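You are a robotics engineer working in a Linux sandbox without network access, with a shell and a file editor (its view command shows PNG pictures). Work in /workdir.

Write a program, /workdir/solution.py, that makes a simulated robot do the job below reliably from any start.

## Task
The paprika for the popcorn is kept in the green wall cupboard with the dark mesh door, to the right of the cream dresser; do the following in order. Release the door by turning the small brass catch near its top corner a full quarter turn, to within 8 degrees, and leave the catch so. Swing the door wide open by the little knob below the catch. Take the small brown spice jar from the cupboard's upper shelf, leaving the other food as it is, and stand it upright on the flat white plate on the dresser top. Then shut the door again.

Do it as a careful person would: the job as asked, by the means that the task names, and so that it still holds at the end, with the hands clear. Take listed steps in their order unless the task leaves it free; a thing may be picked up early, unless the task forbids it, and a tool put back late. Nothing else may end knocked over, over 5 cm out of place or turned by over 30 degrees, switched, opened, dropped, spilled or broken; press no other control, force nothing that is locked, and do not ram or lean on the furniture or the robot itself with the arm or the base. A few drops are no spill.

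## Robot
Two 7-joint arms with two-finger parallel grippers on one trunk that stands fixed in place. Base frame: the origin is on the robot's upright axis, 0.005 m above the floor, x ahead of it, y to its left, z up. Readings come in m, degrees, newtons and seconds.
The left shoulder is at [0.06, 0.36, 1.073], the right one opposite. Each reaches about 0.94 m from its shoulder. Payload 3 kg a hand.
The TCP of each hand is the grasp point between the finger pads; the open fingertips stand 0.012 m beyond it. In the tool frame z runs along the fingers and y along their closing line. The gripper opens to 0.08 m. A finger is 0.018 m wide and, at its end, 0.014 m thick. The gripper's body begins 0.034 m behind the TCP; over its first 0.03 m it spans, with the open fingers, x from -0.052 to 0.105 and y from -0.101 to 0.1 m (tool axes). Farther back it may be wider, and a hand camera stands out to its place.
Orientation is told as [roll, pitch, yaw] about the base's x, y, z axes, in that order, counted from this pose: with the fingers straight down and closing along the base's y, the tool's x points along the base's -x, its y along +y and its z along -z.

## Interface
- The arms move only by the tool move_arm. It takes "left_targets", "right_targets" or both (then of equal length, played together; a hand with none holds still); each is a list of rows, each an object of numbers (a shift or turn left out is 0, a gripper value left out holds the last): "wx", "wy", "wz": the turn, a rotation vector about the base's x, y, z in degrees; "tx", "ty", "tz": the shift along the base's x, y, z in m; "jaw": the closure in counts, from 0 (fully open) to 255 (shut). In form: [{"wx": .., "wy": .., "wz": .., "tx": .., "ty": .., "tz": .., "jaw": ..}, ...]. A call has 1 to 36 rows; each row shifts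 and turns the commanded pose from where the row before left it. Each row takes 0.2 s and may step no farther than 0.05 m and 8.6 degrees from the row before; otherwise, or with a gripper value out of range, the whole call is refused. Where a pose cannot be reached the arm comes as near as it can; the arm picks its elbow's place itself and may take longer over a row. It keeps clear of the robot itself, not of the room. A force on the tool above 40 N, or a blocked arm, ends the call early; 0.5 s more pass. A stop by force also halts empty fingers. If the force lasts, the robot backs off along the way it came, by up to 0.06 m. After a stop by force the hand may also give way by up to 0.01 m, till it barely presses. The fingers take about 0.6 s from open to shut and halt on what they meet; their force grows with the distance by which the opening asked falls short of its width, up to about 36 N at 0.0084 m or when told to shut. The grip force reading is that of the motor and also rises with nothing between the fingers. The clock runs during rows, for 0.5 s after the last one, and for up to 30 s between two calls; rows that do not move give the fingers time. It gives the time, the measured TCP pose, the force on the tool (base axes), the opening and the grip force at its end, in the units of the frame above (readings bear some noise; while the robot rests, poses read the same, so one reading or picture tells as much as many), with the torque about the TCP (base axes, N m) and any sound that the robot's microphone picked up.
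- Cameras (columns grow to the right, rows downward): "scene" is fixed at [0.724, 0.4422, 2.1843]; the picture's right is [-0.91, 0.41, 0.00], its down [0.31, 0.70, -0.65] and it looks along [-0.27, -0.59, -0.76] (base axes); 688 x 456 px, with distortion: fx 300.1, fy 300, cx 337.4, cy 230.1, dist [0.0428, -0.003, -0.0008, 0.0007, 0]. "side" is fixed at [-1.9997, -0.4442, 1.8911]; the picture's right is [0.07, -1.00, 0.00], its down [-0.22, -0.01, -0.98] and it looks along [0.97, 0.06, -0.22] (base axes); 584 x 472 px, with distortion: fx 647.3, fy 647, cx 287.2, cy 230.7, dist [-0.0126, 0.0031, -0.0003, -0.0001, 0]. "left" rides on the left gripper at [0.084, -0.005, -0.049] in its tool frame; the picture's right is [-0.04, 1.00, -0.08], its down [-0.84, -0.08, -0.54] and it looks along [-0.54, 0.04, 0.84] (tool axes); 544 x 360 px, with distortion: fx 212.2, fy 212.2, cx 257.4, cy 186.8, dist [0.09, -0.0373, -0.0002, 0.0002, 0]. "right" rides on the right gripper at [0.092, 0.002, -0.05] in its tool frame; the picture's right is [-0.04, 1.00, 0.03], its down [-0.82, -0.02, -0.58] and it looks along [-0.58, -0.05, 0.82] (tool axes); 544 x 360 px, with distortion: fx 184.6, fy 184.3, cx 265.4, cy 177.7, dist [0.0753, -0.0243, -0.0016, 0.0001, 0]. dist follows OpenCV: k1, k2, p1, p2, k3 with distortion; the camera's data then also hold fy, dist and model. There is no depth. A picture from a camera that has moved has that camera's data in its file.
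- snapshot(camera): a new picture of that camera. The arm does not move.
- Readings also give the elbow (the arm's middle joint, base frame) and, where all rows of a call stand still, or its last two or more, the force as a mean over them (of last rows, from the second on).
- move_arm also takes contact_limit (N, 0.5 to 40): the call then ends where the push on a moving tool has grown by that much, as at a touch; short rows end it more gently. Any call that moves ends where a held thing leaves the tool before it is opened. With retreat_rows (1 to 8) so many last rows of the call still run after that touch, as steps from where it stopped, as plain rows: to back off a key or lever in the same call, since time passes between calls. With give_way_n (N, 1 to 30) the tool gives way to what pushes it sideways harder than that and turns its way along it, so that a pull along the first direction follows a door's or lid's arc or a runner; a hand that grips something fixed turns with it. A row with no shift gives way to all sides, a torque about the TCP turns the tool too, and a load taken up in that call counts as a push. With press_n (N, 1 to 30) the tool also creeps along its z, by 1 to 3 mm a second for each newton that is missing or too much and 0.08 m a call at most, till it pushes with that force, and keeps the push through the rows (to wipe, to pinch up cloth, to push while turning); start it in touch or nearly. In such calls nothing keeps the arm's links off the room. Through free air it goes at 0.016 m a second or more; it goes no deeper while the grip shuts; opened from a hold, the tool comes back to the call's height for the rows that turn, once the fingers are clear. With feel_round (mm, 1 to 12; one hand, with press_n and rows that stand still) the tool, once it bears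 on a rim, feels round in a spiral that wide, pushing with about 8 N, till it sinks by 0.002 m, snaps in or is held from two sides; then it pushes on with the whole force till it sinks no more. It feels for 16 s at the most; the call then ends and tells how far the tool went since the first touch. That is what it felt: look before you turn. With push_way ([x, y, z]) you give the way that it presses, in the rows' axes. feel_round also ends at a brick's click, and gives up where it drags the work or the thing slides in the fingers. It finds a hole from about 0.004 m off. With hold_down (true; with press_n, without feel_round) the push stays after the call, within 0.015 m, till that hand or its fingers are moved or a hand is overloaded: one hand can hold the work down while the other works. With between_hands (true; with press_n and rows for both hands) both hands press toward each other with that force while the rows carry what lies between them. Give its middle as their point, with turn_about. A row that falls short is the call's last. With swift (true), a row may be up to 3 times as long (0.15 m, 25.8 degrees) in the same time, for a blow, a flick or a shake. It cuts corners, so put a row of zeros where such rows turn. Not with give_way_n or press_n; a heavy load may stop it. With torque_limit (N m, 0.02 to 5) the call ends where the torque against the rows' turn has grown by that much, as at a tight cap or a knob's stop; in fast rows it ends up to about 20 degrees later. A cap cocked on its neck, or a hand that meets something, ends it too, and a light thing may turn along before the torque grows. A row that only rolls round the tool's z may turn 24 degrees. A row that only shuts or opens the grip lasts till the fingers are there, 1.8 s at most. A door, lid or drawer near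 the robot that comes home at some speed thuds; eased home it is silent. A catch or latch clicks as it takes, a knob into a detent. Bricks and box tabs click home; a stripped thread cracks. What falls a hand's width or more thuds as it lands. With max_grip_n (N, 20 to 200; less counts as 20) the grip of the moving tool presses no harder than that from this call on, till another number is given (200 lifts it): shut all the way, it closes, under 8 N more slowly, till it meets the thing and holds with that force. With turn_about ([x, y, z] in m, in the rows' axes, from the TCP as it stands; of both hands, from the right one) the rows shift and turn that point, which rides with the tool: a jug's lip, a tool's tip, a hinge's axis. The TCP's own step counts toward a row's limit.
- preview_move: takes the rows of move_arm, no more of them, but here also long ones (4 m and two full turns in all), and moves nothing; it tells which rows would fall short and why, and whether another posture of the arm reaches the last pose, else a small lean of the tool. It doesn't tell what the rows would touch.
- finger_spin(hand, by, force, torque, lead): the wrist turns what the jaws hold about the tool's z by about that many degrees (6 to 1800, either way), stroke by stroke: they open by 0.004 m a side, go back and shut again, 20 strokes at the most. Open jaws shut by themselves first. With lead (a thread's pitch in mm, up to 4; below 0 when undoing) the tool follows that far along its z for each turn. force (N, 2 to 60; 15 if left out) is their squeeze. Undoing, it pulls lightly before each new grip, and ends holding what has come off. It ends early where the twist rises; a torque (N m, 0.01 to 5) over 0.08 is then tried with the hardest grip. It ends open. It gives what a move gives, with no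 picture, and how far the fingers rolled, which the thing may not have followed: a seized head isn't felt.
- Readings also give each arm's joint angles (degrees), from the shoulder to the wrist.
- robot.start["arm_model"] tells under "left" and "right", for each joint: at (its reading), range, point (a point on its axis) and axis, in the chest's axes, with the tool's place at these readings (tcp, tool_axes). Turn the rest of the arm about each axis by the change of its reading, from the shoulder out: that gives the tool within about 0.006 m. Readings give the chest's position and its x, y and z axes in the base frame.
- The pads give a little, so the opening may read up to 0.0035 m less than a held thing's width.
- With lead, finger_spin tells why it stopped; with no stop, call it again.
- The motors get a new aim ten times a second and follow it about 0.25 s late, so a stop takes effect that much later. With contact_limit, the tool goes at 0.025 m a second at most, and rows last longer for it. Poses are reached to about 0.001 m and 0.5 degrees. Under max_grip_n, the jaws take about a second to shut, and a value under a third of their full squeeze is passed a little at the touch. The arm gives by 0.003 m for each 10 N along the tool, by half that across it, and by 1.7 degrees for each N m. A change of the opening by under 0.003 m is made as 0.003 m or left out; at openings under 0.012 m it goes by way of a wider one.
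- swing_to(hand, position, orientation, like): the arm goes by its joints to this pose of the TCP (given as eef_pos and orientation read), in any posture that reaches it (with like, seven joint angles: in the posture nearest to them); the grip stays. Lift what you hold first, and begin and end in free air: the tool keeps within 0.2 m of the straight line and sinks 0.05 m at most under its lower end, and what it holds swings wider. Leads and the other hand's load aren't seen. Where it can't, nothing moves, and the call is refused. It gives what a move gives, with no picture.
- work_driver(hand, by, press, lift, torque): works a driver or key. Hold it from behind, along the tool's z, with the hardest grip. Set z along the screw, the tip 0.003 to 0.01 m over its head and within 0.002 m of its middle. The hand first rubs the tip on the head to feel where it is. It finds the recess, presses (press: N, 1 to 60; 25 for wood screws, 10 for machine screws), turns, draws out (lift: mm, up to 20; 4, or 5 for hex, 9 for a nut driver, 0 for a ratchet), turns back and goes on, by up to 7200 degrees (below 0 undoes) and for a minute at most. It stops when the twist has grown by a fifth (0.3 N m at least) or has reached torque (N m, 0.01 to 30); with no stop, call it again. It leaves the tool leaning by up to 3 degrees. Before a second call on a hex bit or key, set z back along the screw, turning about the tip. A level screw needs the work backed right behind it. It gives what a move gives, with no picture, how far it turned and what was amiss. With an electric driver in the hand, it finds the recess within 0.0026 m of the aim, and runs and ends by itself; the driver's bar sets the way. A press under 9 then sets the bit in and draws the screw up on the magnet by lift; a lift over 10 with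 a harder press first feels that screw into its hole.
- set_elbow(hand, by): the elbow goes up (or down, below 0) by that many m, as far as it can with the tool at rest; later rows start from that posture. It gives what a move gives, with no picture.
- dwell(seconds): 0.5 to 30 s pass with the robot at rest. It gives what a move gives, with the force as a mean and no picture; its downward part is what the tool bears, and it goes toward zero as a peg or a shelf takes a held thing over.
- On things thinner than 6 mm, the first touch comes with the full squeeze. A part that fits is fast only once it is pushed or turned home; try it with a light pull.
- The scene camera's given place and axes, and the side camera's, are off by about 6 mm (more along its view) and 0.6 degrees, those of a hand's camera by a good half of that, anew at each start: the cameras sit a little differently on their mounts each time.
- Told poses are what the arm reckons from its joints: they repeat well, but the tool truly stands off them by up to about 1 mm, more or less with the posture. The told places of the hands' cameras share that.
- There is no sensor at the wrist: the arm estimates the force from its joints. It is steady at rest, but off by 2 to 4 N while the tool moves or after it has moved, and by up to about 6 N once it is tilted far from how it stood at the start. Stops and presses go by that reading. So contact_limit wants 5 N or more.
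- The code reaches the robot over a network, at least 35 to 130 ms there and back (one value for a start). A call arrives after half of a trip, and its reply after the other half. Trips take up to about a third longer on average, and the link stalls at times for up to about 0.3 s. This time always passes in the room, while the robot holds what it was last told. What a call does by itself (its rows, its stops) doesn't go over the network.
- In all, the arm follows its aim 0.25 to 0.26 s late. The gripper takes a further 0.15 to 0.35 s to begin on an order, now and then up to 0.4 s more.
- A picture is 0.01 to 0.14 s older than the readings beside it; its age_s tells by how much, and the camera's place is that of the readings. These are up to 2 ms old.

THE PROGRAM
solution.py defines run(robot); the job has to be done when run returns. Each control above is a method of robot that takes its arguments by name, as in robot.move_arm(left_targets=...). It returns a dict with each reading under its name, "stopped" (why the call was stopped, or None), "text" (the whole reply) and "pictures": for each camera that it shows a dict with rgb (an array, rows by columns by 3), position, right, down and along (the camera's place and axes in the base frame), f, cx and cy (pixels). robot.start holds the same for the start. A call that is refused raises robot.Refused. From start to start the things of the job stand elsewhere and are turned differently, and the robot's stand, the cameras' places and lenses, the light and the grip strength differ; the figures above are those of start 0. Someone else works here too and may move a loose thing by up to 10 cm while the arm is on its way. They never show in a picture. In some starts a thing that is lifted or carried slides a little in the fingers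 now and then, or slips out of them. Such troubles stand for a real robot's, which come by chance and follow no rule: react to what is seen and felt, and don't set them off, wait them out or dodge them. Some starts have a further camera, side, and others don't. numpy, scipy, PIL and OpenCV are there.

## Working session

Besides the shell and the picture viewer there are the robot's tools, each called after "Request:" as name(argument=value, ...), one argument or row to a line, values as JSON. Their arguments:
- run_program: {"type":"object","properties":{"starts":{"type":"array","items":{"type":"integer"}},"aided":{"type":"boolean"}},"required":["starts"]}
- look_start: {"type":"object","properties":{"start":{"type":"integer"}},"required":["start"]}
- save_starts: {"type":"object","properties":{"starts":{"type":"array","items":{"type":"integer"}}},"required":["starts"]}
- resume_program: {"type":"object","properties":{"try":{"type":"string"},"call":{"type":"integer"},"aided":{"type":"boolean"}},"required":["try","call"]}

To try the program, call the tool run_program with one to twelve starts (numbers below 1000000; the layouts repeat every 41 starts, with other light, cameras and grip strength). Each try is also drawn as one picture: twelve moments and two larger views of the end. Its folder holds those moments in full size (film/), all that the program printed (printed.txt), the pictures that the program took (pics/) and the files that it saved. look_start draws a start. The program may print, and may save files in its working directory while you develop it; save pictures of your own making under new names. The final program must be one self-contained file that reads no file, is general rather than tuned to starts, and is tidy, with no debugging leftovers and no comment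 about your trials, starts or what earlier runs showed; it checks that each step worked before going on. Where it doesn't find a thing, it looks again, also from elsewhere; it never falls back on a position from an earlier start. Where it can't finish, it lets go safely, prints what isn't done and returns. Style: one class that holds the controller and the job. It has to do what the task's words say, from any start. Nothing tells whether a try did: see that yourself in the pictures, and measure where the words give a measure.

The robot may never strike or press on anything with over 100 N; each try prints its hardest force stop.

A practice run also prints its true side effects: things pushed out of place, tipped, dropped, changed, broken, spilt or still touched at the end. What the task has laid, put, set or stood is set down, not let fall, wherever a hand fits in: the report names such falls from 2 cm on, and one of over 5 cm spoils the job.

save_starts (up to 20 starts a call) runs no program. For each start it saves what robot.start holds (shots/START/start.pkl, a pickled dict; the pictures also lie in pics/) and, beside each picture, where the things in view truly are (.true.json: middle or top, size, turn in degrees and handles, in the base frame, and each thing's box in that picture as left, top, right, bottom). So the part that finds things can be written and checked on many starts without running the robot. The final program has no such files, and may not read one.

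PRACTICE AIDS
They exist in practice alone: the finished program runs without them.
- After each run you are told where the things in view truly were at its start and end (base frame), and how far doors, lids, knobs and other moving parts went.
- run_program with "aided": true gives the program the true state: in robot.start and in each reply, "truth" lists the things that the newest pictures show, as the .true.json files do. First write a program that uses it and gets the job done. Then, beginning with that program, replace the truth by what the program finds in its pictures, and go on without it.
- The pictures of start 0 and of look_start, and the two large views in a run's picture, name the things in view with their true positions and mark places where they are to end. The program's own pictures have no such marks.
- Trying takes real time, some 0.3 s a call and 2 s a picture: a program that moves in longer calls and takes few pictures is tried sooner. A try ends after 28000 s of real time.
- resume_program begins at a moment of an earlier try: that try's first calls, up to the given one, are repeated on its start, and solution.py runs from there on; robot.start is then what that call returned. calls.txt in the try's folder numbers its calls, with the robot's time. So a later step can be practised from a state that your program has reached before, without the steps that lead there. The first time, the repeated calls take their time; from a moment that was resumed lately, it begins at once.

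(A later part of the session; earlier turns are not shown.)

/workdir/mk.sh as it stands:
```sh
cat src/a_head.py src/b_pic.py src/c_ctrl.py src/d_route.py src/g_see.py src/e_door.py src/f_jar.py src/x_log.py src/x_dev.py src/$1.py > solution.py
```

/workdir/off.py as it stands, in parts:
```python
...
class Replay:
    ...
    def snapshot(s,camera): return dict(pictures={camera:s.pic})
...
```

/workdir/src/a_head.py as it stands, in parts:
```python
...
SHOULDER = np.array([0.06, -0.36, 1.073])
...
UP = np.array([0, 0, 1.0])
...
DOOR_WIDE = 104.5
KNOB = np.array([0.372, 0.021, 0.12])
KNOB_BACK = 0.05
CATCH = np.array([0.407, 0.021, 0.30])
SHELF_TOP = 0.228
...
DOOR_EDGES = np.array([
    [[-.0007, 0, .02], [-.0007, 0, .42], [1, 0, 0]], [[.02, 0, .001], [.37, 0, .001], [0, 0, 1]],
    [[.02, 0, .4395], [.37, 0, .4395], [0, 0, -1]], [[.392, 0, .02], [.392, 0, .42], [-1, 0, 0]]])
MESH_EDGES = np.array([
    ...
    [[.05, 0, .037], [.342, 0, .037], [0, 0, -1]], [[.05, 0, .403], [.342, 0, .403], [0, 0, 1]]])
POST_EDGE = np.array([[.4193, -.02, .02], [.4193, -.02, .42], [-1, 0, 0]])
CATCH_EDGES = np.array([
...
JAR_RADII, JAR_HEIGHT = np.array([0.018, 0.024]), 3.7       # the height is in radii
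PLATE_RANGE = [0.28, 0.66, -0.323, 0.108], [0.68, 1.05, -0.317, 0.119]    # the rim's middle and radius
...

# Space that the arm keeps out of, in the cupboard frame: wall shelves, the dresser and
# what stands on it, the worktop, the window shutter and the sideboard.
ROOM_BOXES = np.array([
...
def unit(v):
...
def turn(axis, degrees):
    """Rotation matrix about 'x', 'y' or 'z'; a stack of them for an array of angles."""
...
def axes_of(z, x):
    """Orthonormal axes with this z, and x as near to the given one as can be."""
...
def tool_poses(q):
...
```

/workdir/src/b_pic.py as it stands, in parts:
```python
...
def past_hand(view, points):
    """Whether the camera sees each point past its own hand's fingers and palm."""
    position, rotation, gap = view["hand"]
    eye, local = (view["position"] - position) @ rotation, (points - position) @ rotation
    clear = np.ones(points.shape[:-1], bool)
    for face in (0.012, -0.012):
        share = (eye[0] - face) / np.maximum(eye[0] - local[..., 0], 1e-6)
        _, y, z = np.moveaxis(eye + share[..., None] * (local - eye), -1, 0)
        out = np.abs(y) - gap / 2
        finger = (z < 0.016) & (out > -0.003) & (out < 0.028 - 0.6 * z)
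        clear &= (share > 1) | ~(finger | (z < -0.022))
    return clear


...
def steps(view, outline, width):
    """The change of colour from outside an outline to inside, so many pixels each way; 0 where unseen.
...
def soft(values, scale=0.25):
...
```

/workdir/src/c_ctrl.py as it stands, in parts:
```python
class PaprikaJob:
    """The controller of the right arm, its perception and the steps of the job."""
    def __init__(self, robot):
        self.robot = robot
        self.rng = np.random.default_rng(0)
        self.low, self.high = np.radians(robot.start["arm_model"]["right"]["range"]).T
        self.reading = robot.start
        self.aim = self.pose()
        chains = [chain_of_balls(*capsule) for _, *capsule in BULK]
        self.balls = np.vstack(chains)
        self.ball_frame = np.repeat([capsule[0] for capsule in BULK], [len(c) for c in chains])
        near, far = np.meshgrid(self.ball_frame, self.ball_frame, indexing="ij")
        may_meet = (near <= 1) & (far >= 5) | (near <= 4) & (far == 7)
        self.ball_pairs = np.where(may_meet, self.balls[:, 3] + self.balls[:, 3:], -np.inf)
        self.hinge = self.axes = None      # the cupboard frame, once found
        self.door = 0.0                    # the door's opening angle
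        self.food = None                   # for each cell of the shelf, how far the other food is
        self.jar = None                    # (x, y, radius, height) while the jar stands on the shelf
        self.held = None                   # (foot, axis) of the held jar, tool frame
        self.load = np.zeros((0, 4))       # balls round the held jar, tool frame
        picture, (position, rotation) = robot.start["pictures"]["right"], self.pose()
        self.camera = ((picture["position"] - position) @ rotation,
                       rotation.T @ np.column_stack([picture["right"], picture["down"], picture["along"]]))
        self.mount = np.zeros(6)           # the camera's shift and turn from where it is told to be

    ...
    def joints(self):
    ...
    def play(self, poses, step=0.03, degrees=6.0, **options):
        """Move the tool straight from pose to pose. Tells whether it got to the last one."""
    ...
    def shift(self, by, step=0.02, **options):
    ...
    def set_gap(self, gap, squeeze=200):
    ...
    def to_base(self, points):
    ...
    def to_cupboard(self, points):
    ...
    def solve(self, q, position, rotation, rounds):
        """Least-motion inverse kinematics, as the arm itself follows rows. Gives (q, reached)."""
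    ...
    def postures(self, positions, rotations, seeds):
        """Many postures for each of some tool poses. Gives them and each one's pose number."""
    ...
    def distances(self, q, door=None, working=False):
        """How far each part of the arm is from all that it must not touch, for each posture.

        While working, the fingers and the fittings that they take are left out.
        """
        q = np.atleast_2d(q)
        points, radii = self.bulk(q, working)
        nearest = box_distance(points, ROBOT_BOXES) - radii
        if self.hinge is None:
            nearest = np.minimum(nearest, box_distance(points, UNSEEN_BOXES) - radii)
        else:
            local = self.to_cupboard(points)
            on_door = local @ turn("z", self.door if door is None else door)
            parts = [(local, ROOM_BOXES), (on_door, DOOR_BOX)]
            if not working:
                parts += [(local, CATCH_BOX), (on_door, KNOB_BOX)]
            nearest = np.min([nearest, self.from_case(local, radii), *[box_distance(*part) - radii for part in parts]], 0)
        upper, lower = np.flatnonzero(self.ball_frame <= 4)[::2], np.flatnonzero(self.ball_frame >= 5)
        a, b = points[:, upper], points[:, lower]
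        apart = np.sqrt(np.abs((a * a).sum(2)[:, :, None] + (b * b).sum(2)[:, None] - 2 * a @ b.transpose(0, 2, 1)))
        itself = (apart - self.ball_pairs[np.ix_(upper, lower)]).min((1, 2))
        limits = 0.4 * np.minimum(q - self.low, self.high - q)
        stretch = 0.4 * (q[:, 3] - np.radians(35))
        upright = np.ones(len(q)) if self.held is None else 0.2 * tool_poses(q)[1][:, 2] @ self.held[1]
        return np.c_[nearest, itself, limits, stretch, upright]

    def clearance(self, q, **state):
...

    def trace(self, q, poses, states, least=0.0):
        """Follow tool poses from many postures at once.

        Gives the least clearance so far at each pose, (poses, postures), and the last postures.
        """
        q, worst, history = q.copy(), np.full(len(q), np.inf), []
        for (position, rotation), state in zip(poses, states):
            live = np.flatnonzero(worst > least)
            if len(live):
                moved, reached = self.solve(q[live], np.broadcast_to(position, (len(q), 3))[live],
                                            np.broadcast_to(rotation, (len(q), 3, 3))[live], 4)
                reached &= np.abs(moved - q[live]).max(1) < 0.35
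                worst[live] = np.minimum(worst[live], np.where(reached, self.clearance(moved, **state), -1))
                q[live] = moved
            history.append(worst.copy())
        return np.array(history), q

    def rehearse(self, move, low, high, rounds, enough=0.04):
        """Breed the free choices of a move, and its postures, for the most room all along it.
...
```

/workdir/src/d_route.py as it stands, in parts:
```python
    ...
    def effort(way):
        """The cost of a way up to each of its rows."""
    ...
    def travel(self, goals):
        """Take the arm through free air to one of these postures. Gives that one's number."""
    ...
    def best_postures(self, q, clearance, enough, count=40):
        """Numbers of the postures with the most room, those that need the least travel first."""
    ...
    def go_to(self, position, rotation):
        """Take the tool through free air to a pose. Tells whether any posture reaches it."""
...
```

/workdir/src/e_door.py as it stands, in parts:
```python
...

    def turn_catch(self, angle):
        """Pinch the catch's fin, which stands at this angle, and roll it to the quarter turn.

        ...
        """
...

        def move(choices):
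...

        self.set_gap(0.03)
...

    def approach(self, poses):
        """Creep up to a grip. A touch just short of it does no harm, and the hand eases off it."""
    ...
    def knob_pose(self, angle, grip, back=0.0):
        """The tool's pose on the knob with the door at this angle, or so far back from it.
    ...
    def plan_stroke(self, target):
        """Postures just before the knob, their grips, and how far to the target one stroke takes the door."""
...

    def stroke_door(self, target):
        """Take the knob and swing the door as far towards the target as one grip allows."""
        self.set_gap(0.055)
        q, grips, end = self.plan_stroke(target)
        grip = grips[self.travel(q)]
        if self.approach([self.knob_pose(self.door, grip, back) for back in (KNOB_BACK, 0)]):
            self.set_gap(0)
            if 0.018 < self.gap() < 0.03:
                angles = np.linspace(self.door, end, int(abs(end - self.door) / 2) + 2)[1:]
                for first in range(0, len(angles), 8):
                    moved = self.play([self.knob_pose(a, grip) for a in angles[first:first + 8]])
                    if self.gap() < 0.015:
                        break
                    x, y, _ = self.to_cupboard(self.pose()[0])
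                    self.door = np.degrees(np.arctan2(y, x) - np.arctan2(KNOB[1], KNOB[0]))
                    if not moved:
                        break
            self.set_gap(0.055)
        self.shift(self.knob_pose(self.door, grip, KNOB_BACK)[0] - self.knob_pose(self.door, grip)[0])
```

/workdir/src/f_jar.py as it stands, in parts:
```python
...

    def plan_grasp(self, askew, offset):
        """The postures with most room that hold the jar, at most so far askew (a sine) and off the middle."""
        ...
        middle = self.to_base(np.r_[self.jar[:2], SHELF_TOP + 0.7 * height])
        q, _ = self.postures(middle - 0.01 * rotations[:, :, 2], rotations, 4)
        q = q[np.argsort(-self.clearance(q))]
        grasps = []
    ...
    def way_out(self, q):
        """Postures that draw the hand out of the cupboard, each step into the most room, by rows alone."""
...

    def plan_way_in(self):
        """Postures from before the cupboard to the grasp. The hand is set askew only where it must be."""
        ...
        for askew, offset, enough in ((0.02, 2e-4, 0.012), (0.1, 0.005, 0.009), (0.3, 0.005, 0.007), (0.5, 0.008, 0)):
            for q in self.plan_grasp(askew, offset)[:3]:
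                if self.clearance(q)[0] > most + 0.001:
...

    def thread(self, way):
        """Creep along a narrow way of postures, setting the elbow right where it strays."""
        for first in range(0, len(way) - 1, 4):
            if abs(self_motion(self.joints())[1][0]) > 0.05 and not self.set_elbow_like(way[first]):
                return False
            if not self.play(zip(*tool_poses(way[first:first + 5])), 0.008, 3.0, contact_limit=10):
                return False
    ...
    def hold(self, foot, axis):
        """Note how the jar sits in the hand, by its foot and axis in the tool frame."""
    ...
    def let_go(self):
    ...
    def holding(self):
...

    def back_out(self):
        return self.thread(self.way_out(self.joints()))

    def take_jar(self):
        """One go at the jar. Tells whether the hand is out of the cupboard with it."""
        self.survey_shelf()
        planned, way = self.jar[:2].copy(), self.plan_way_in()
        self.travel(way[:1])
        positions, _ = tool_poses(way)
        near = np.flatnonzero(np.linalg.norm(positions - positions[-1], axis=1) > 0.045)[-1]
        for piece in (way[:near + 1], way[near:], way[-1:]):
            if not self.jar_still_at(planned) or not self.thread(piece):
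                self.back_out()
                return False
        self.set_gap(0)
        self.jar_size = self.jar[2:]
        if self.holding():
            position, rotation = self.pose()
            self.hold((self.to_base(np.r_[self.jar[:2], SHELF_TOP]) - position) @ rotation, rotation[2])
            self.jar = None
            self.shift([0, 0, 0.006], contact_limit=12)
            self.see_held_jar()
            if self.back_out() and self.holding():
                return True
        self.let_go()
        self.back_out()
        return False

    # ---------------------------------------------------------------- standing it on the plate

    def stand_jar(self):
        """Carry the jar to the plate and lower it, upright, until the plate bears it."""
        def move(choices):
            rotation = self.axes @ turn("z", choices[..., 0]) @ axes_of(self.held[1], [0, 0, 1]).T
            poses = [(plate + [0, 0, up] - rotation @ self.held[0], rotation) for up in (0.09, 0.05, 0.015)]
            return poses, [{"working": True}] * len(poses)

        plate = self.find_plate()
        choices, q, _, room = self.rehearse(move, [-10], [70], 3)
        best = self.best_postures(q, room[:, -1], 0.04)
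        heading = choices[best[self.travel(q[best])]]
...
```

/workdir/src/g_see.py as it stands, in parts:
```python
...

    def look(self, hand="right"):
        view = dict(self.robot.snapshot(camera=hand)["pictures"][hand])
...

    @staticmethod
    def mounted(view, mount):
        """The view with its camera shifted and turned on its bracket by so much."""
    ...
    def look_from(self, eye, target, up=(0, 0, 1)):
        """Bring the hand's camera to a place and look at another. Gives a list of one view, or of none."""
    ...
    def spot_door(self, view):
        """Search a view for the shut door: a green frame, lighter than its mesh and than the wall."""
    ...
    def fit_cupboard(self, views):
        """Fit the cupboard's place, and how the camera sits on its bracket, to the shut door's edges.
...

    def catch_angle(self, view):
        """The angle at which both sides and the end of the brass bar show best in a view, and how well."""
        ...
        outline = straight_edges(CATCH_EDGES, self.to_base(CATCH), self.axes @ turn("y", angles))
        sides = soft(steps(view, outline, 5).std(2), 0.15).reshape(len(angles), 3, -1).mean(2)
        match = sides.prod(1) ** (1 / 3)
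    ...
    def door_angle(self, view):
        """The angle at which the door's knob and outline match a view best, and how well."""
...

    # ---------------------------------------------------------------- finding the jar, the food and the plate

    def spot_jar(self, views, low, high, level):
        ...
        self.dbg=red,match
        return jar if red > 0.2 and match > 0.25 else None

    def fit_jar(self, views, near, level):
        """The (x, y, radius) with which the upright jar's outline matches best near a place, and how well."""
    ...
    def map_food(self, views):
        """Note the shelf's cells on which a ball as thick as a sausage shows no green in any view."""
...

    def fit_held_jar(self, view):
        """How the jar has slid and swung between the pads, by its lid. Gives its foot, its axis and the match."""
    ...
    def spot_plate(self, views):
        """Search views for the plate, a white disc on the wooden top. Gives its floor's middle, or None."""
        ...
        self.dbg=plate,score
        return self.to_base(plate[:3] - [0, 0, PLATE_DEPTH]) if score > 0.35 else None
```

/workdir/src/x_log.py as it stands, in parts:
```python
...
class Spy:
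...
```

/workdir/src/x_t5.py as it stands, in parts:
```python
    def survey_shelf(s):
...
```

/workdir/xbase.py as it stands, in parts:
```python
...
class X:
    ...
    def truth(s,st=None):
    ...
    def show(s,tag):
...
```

```bash
cd /workdir && python - <<'E'
s=open('src/b_pic.py').read()
s=s.replace('''    position, rotation, gap = view["hand"]
    eye, local = (view["position"] - position) @ rotation, (points - position) @ rotation
    clear = np.ones(points.shape[:-1], bool)
''','''    clear = np.ones(points.shape[:-1], bool)
    if "hand" not in view:
        return clear
    position, rotation, gap = view["hand"]
    eye, local = (view["position"] - position) @ rotation, (points - position) @ rotation
''')
open('src/b_pic.py','w').write(s)

s=open('src/g_see.py').read()
a=s.index("    def look(self");b=s.index("    @staticmethod")
s=s[:a]+'''    def look(self, camera="right"):
        view = dict(self.robot.snapshot(camera=camera)["pictures"][camera])
        view.setdefault("fy", view["f"])
        view.setdefault("dist", np.zeros(5))
        view["rgb"] = np.asarray(view["rgb"], np.float32)
        view["log"] = np.log(cv2.GaussianBlur(view["rgb"], (0, 0), 0.8) + 4)
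        view["told"] = np.array(view["position"]), np.column_stack([view["right"], view["down"], view["along"]])
        if camera in ("left", "right"):
            view["hand"] = *self.pose(camera), self.reading[camera + "_finger_gap"]
        return self.mounted(view, self.mount if camera == "right" else np.zeros(6))

'''+s[b:]
s=s.replace('''    def catch_angle(self, view):''','''    def refit_cupboard(self, view):
        """Add a view of the shut door to the fit. Gives that view with the camera as now fitted."""
        self.door_views.append(view)
        self.fit_cupboard(self.door_views)
        return self.mounted(view, self.mount)

    def find_cupboard(self):
        """Look at the wall to the right until the door is found, and confirmed from nearer by."""
        position, rotation = self.pose()
        self.play([(np.maximum(position, DRAWN_IN), rotation)])
        for eye, target in WALL_VIEWS:
            self.hinge, self.mount = None, np.zeros(6)
            self.door_views = self.look_from(eye, target)
            place, match = self.spot_door(*self.door_views) if self.door_views else (None, 0)
            if match < 0.7:
                continue
            self.hinge, self.axes = place[:3], turn("z", place[3])
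            if self.fit_cupboard(self.door_views) > 0.6:
                self.door_views += self.look_from(*self.to_base(DOOR_VIEW))
                if self.fit_cupboard(self.door_views) > 0.6:
                    return
        raise RuntimeError("the cupboard wasn't found")

    def catch_angle(self, view):''')
s=s.replace('''        sides = soft(steps(view, outline, 5).std(2), 0.15)''','''        width = 0.0035 * view["f"] / np.linalg.norm(self.to_base(CATCH) - view["position"])
        sides = soft(steps(view, outline, width).std(2), 0.15)''')
s=s.replace('''    # ---------------------------------------------------------------- finding the jar''','''    def see_door(self, view):
        """Check the door's angle in a view, or else from elsewhere. Tells whether it stands as was thought."""
        angle, match = self.door_angle(view)
        if match > 0.4 and abs(angle - self.door) < 3:
            return True
        for eye, target in SWING_VIEWS:
            if match > 0.4:
                break
            for view in self.look_from(*self.to_base([eye, target])):
                angle, match = self.door_angle(view)
        if match <= 0.4:
            raise RuntimeError("the door wasn't found")
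        self.door = max(angle, 0)
        return False

    # ---------------------------------------------------------------- finding the jar''')
s=s.replace("return jar if red > 0.2 and match > 0.25 else None","return jar if red > 0.2 and match > JAR_MATCH else None")
s=s.replace('''    def fit_held_jar(self''','''    def survey_shelf(self):
        """Find the jar and the other food on the upper shelf, in two views from different places."""
        views = []
        for eye, target in SHELF_VIEWS:
            views += self.look_from(*self.to_base([eye, target]))
            jar = self.spot_jar(views[-2:], *SHELF_RANGE, SHELF_TOP) if len(views) > 1 else None
            if jar is not None:
                self.jar = np.r_[jar, JAR_HEIGHT * jar[2]]
                self.map_food(views[-2:])
                return
        raise RuntimeError("no jar stands on the upper shelf")

    def jar_shift(self):
        """Look at the jar again and note its place. Gives how far that differs, or None if it has gone."""
        jar, match = self.fit_jar([self.look()], self.jar[:2], SHELF_TOP)
        change = np.r_[jar[:2] - self.jar[:2], 0]
        if match < JAR_MATCH or np.abs(change).max() > 0.012:
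            return None
        self.jar = np.r_[jar, JAR_HEIGHT * jar[2]]
        return self.axes @ change

    def fit_held_jar(self''')
s+='''
    def find_plate(self):
        """The middle of the plate's floor, or None: by both hands' cameras, else by each camera alone."""
        views = [self.look("left"), self.look()]
        for choice in (views, views[:1], views[1:]):
            plate = self.spot_plate(choice)
            if plate is not None:
                return plate
        return self.spot_plate([self.look("scene")])
'''
s=s.replace("if score > 0.35 else None","if score > 0.42 else None")
open('src/g_see.py','w').write(s)

s=open('src/a_head.py').read()
s=s.replace('''
# Space that the arm keeps''','''JAR_MATCH = 0.5
SHELF_RANGE = [0.02, -0.28], [0.4, -0.025]

# Places for the hand's camera, as (eye, target): the first ones in the base frame, the rest in the cupboard's.
DRAWN_IN = np.array([0.25, -0.53, 1.3])
WALL_VIEWS = np.array([[[.46, -.34, 1.44], [.46, -.8, 1.36]], [[.36, -.26, 1.5], [.38, -.8, 1.36]],
                       [[.56, -.26, 1.4], [.56, -.8, 1.34]], [[.46, -.42, 1.44], [.46, -.8, 1.38]]])
DOOR_VIEW = np.array([[.12, .28, .38], [.24, 0, .18]])
SWING_VIEWS = np.array([[[.2, .55, .25], [.25, .1, .15]], [[-.2, .45, .55], [.05, .3, .2]], [[.05, .65, .3], [.1, .2, .15]]])
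SHELF_VIEWS = np.array([[[.3, .15, .39], [.22, -.15, .22]], [[.16, .14, .39], [.16, -.15, .22]],
                        [[.24, .08, .39], [.18, -.17, .22]], [[.13, .09, .37], [.2, -.17, .22]],
                        [[.27, .2, .37], [.2, -.15, .22]]])
LAST_VIEW = np.array([[.28, .26, .32], [.33, 0, .24]])

# Space that the arm keeps''')
s=s.replace('''    [[-.0007, 0, .02], [-.0007, 0, .42], [1, 0, 0]], [[.02, 0, .001], [.37, 0, .001], [0, 0, 1]],
    [[.02, 0, .4395], [.37, 0, .4395], [0, 0, -1]], [[.392, 0, .02], [.392, 0, .42], [-1, 0, 0]]])''','''    [[-.0007, -.001, .02], [-.0007, -.001, .42], [1, 0, 0]], [[.02, -.001, .001], [.37, -.001, .001], [0, 0, 1]],
    [[.02, -.001, .4395], [.37, -.001, .4395], [0, 0, -1]], [[.392, -.001, .02], [.392, -.001, .42], [-1, 0, 0]]])''').replace("[[.4193, -.02, .02], [.4193, -.02, .42]","[[.4193, -.021, .02], [.4193, -.021, .42]")
open('src/a_head.py','w').write(s)

s=open('src/c_ctrl.py').read()
s=s.replace("0.2 * tool_poses(q)[1][:, 2] @ self.held[1]","0.3 * (tool_poses(q)[1][:, 2] @ self.held[1] - 0.7)")
s=s.replace("states, least=0.0","states, floor=0.0").replace("worst > least","worst > floor")
s=s.replace('''        self.door = 0.0 ''','''        self.door_views = []               # the views of the shut door that it is fitted to
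        self.door = 0.0 ''').replace('''        self.held = None ''','''        self.jar_size = None               # (radius, height) of the jar, once gripped
        self.way_in = None                 # the postures by which the hand came to the jar
        self.held = None ''')
open('src/c_ctrl.py','w').write(s)

s=open('src/e_door.py').read()
a=s.index("    def turn_catch");b=s.index("    def approach")
s=s[:a]+'''    def release_door(self, angle=0.0):
        """Turn the catch, thought to stand at this angle, until it is seen at the quarter turn."""
        for _ in range(4):
            angle = self.turn_catch(angle)
            if angle >= CATCH_DONE:
                return
        raise RuntimeError("the catch didn't come to the quarter turn")

    def see_catch(self):
        angle, match = self.catch_angle(self.refit_cupboard(self.look()))
        if match < 0.6:
            pose = self.pose()
            for view in self.look_from(*self.to_base(LAST_VIEW)):
                angle, match = self.catch_angle(self.refit_cupboard(view))
            if match < 0.6 or not self.go_to(*pose):
                raise RuntimeError("the catch wasn't found")
        return min(max(angle, 0), 90)

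    def turn_catch(self, angle):
        """Pinch the catch's fin and roll it from this angle to its stop. Gives the angle seen at the end.

        Where the catch is far, the hand leans towards the shoulder.
        """
        nearer = unit((self.to_cupboard(SHOULDER) - CATCH) * [1, 0, 1])
        along_fin = turn("y", np.linspace(angle, 92, 10)) @ [-1, 0, 0]

        def move(choices):
            arc = self.to_base(CATCH + [0, 0.006, 0] + 0.014 * along_fin)
            pointing = unit([0, -1, 0] - np.tan(np.radians(lean)) * nearer)
            rolls = [self.axes @ axes_of(pointing, np.copysign(1, choices) * way) for way in along_fin]
            back = -0.05 * self.axes @ pointing
            poses = [(arc[0] + back, rolls[0]), *zip(arc, rolls), (arc[-1] + back, rolls[-1])]
            return poses, [{"working": True}] * len(poses)

        self.set_gap(0.03)
        for lean in (0, 5, 10, 15, 20, 25):
            choices, q, _, room = self.rehearse(move, [-1], [1], 3, 0.025)
            if room[:, -1].max(initial=0) > 0.03:
                break
        best = self.best_postures(q, room[:, -1], 0.04)
        choice = choices[best[self.travel(q[best])]]
        seen = self.see_catch()
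        if abs(seen - angle) > 10 or seen >= CATCH_DONE:
            return seen
        poses, _ = move(choice)
        if self.approach(poses[:2]):
            self.set_gap(0)
            if 0.003 < self.gap() < 0.018:
                self.play(poses[2:-1], degrees=4)
            self.set_gap(0.03)
        self.shift(poses[0][0] - poses[1][0])
        return self.see_catch()

'''+s[b:]
a=s.index("    def stroke_door")
s=s[:a]+'''    def stroke_door(self, target):
        """Take the knob and swing the door as far towards the target as one grip allows."""
        self.set_gap(0.055)
        q, grips, end = self.plan_stroke(target)
        grip = grips[self.travel(q)]
        view = self.look()
        if not self.see_door(view):
            return
        if self.door == 0:
            self.refit_cupboard(view)
        if self.approach([self.knob_pose(self.door, grip, back) for back in (KNOB_BACK, 0)]):
            self.set_gap(0)
            if 0.018 < self.gap() < 0.03:
                self.swing_knob(grip, end)
            self.set_gap(0.055)
        self.shift(self.knob_pose(self.door, grip, KNOB_BACK)[0] - self.knob_pose(self.door, grip)[0])
        self.see_door(self.look())

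    def swing_knob(self, grip, end):
        """Lead the gripped knob along its arc. A door that is to shut is eased home and pressed there."""
        last = max(end, 4)
        angles = np.linspace(self.door, last, int(abs(last - self.door) / 2) + 2)[1:]
        legs = [(leg, {}) for leg in np.array_split(angles, len(angles) // 9 + 1)]
        if end < 1:
            legs.append(([2, 0, -0.7], {"step": 0.003, "contact_limit": 15}))
        for leg, options in legs:
            moved = self.play([self.knob_pose(angle, grip) for angle in leg], **options)
            if self.gap() < 0.015:
                return
            x, y, _ = self.to_cupboard(self.pose()[0])
            self.door = max(np.degrees(np.arctan2(y, x) - np.arctan2(KNOB[1], KNOB[0])), 0)
            if not moved:
                return

    def swing_door(self, target, tolerance):
        for _ in range(6):
            if abs(self.door - target) < tolerance:
                return
            self.stroke_door(target)
        if abs(self.door - target) >= tolerance:
            raise RuntimeError(f"the door stays at {self.door:.0f} degrees")
'''
open('src/e_door.py','w').write(s)

s=open('src/f_jar.py').read()
s=s.replace("def plan_grasp(self, askew, offset):","def plan_grasp(self, askew, offset, like):")
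s=s.replace('''        q, _ = self.postures(middle - 0.01 * rotations[:, :, 2], rotations, 4)
''','''        q = self.postures(middle - 0.01 * rotations[:, :, 2], rotations, 4)[0] if like is None else like[None]
''')
s=s.replace("def plan_way_in(self):","def plan_way_in(self, like=None):").replace("self.plan_grasp(askew, offset)","self.plan_grasp(askew, offset, like)")
s=s.replace('''    def thread(self, way):
        """Creep along a narrow way of postures, setting the elbow right where it strays."""
''','''    def thread(self, way, offset=0.0):
        """Creep along a narrow way of postures, setting the elbow right where it strays."""
''').replace('''            if not self.play(zip(*tool_poses(way[first:first + 5])), 0.008, 3.0, contact_limit=10):''','''            positions, rotations = tool_poses(way[first:first + 5])
            if not self.play(zip(positions + offset, rotations), 0.008, 3.0, contact_limit=10):''')
a=s.index("    def back_out")
s=s[:a]+'''    def back_out(self):
        for _ in range(3):
            if self.held is not None and not self.holding():
                self.let_go()
            if self.thread(self.way_out(self.joints())):
                return
        raise RuntimeError("the hand is held up in the cupboard")

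    def reach_jar(self):
        """Bring the open fingers round the jar, looking on the way. Tells whether it stayed where it was."""
        way = self.plan_way_in()
        self.travel(way[:1])
        offset = self.jar_shift()
        if offset is None:
            return False
        if np.linalg.norm(offset) > 0.002:
            way, offset = self.plan_way_in(way[-1]), 0.0
            self.travel(way[:1])
        self.way_in, (positions, _) = way, tool_poses(way)
        near = np.flatnonzero(np.linalg.norm(positions - positions[-1], axis=1) > 0.04)[-1]
        change = self.jar_shift() if self.thread(way[:near + 1], offset) else None
        return change is not None and np.linalg.norm(change) < 0.005 and self.thread(way[near:], offset + change)

    def take_jar(self):
        """One go at the jar. Tells whether the hand is out of the cupboard with it."""
        self.let_go()
        self.survey_shelf()
        if self.reach_jar():
            self.set_gap(0)
            self.jar_size = self.jar[2:]
            if self.holding():
                position, rotation = self.pose()
                foot = (self.to_base(np.r_[self.jar[:2], SHELF_TOP]) - position) @ rotation
                self.hold(foot, rotation[2])
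                self.jar = None
                self.lift_jar()
            else:
                self.let_go()
        self.back_out()
        return self.held is not None

    def lift_jar(self):
        """Raise the jar clear of the shelf, by less where the arm has little room."""
        poses = [(self.aim[0] + up * UP, self.aim[1]) for up in (0, 0.005, 0.01, 0.015)]
        room = self.trace(self.joints()[None], poses, [{"working": True}] * len(poses), -1)[0][:, 0]
        self.play([poses[max(1, np.sum(room > min(0.8 * room[0], 0.012)) - 1)]], contact_limit=12)

    def put_back(self):
        """Stand the jar on the shelf again, by the way that it came."""
        lifted = self.solve(self.way_in, *(lambda p, r: (p + 0.012 * UP, r))(*tool_poses(self.way_in)), 5)[0]
        way = self.way_out(lifted[-1])[::-1]
        self.travel(way[:1])
        if self.thread(way):
            self.lower_jar(self.hinge[2] + SHELF_TOP)
            self.let_go()
        self.back_out()

    # ---------------------------------------------------------------- standing it on the plate

    def over(self, spot, heading, height):
        """The tool's pose that holds the jar upright with its foot so high over a spot."""
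        rotation = self.axes @ turn("z", heading) @ axes_of(self.held[1], UP).T
        return spot + height * UP - rotation @ self.held[0], rotation

    def carry_to(self, spot):
        """Carry the jar, about upright, to over a spot. Gives the hand's heading there."""
        def move(choices):
            poses = [self.over(spot, choices[..., 0], height) for height in (0.09, 0.05, 0.02)]
            return poses, [{"working": True}] * len(poses)

        choices, q, _, room = self.rehearse(move, [-20], [70], 3)
        best = self.best_postures(q, room[:, -1], 0.04)
        return choices[best[self.travel(q[best])], 0]

    def see_held_jar(self):
        """Note how far the jar has slid in the fingers, and how it leans if it has swung far."""
        foot, axis, match = self.fit_held_jar(self.look())
        if match > 0.4 and axis @ self.held[1] < np.cos(np.radians(12)):
            self.hold(foot, axis)
        elif match > 0.4:
            self.hold(self.held[0] + (foot - self.held[0]) @ axis * axis, self.held[1])

    def lower_jar(self, level):
        """Lower the jar slowly until it is borne, about at this level. Tells whether it is."""
        for limit in (5, 6, 8):
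            position, rotation = self.pose()
            touched = not self.shift((level - 0.015 - (position + rotation @ self.held[0])[2]) * UP, 0.001,
                                     contact_limit=limit)
            position, rotation = self.pose()
            if touched and (position + rotation @ self.held[0])[2] < level + 0.01:
                break
        return touched

    def stand_jar(self):
        """Stand the jar on the plate, following the plate if that is moved. Tells whether it stands there."""
        def still_there():
            seen = self.find_plate()
            return self.holding() and seen is not None and np.linalg.norm(seen - plate) < 0.025

        for _ in range(5):
            plate = self.find_plate()
            if not self.holding():
                return False
            if plate is None:
                self.carry_to(self.to_base(np.mean(PLATE_RANGE, 0)[:3] + 0.1 * UP))
                continue
            heading = self.carry_to(plate)
            if not still_there():
                continue
            self.see_held_jar()
            self.play([self.over(plate, heading, 0.05)], 0.015)
            self.play([self.over(plate, heading, 0.03)], 0.01, contact_limit=8)
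            if still_there() and self.lower_jar(plate[2]) and still_there():
                self.let_go()
                self.shift(-0.07 * self.aim[1][:, 2] + 0.03 * UP, 0.01)
                return self.jar_stands_on(plate)
            self.play([self.over(plate, heading, 0.09)], 0.015)
        raise RuntimeError("the plate wasn't found at rest")

    def jar_stands_on(self, plate):
        """Whether the jar is seen upright on the plate, from here or from farther off."""
        x, y, level = self.to_cupboard(plate)
        for _ in range(3):
            if self.spot_jar([self.look()], [x - 0.05, y - 0.05], [x + 0.05, y + 0.05], level) is not None:
                return True
            self.go_to(self.aim[0] - 0.04 * self.aim[1][:, 2], self.aim[1])
        raise RuntimeError("the jar was set down but isn't seen upright on the plate")

    def move_jar(self):
        for _ in range(6):
            if self.take_jar() and self.stand_jar():
                return
        raise RuntimeError("the jar couldn't be taken")

    # ---------------------------------------------------------------- the job

    def shut_door(self):
        if self.held is not None and self.holding():
            self.put_back()
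        if self.held is not None and self.holding():
            raise RuntimeError("the hand still holds the jar")
        self.let_go()
        self.food = self.jar = None
        self.swing_door(0, 0.8)

    def withdraw(self):
        """Take the hand well clear, and see from there that the door is shut and the catch as it was left."""
        for view in self.look_from(*self.to_base(LAST_VIEW)) or self.look_from(*self.to_base(DOOR_VIEW)):
            angle, match = self.catch_angle(view)
            if not self.see_door(view) or (match > 0.6 and angle < 75):
                raise RuntimeError("the door or its catch has moved")

    def attempt(self, name, step):
        try:
            step()
        except (RuntimeError, self.robot.Refused) as trouble:
            print(f"Not done: {name} ({trouble}).")
            return False
        return True

    def run(self):
        opening = [("find the cupboard", self.find_cupboard), ("turn the catch", self.release_door),
                   ("open the door", lambda: self.swing_door(DOOR_WIDE, 5))]
        if all(self.attempt(*step) for step in opening):
            self.attempt("stand the jar on the plate", self.move_jar)
        else:
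            print("Not done: the steps after that one.")
        if self.hinge is not None and self.attempt("shut the door", self.shut_door):
            self.attempt("end with the hand clear, the door shut and the catch turned", self.withdraw)
'''
open('src/f_jar.py','w').write(s)
E
cat > src/z_run.py <<'E'


def run(robot):
    PaprikaJob(robot).run()
E
cat > src/x_dev.py <<'E'

class Dev(PaprikaJob):
    n=0
    def look(s,camera='right'):
        import sys
        v=super().look(camera);names=[];f=sys._getframe(1)
        while f: names.append(f.f_code.co_name);f=f.f_back
        tags=dict(find_cupboard='V',see_catch='C',stroke_door='A',survey_shelf='S',jar_shift='J',see_held_jar='H',find_plate='P',jar_stands_on='E',withdraw='W')
        tag=next((tags[n] for n in names if n in tags),'X')
        pic={k:x for k,x in v.items() if k not in('log','hand','axes','told')};pic['rgb']=v['rgb'].astype(np.uint8);pic['position']=v['told'][0]
        pickle.dump(dict(pic=pic,cam=camera,s={k:x for k,x in s.reading.items() if k!='pictures'},truth=s.robot.all,state={k:getattr(s,k) for k in('hinge','axes','mount','door','jar','held','jar_size','food')}),open(f'snap{s.n:02d}{tag}.pkl','wb'));s.n+=1
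        if tag in'JH' and s.robot.truth: t=s.robot.truth['spice jar'];print('true jar',s.to_cupboard(np.array(t['centre'])),(np.array(t['centre'])-s.pose()[0])@s.pose()[1],t.get('tilt'))
        return v
def logged(name,show):
    f=getattr(PaprikaJob,name)
    def g(s,*a,**k):
        r=f(s,*a,**k);print(name,show(s,r));return r
    setattr(Dev,name,g)
for n_,f_ in dict(spot_door=lambda s,r:r[1].round(2),fit_cupboard=lambda s,r:f'{r:.2f} {s.hinge} {s.mount*1000}',catch_angle=lambda s,r:np.round(r,2),door_angle=lambda s,r:f'{np.round(r,2)} {s.door:.1f}',
    spot_jar=lambda s,r:np.round(s.dbg,2),fit_jar=lambda s,r:np.r_[r],spot_plate=lambda s,r:f'{s.dbg[1]:.2f} {r}',fit_held_jar=lambda s,r:f'{r[2]:.2f} foot {r[0]-s.held[0]} swing {np.degrees(np.arccos(r[1]@s.held[1])):.0f}',
    plan_way_in=lambda s,r:f'{s.clearance(r).min():.4f} {tool_poses(r[-1])[1][0,2]}',find_way=lambda s,r:r and s.effort(r[0])[-1].round(1)).items(): logged(n_,f_)
E
cat > src/x_t6.py <<'E'
def run(robot):
    Dev(Spy(robot)).run();print('cpu',time.process_time());print(' '*2500)
E
sh mk.sh x_t6; python -c "import solution"
```

```text
(no output)
```

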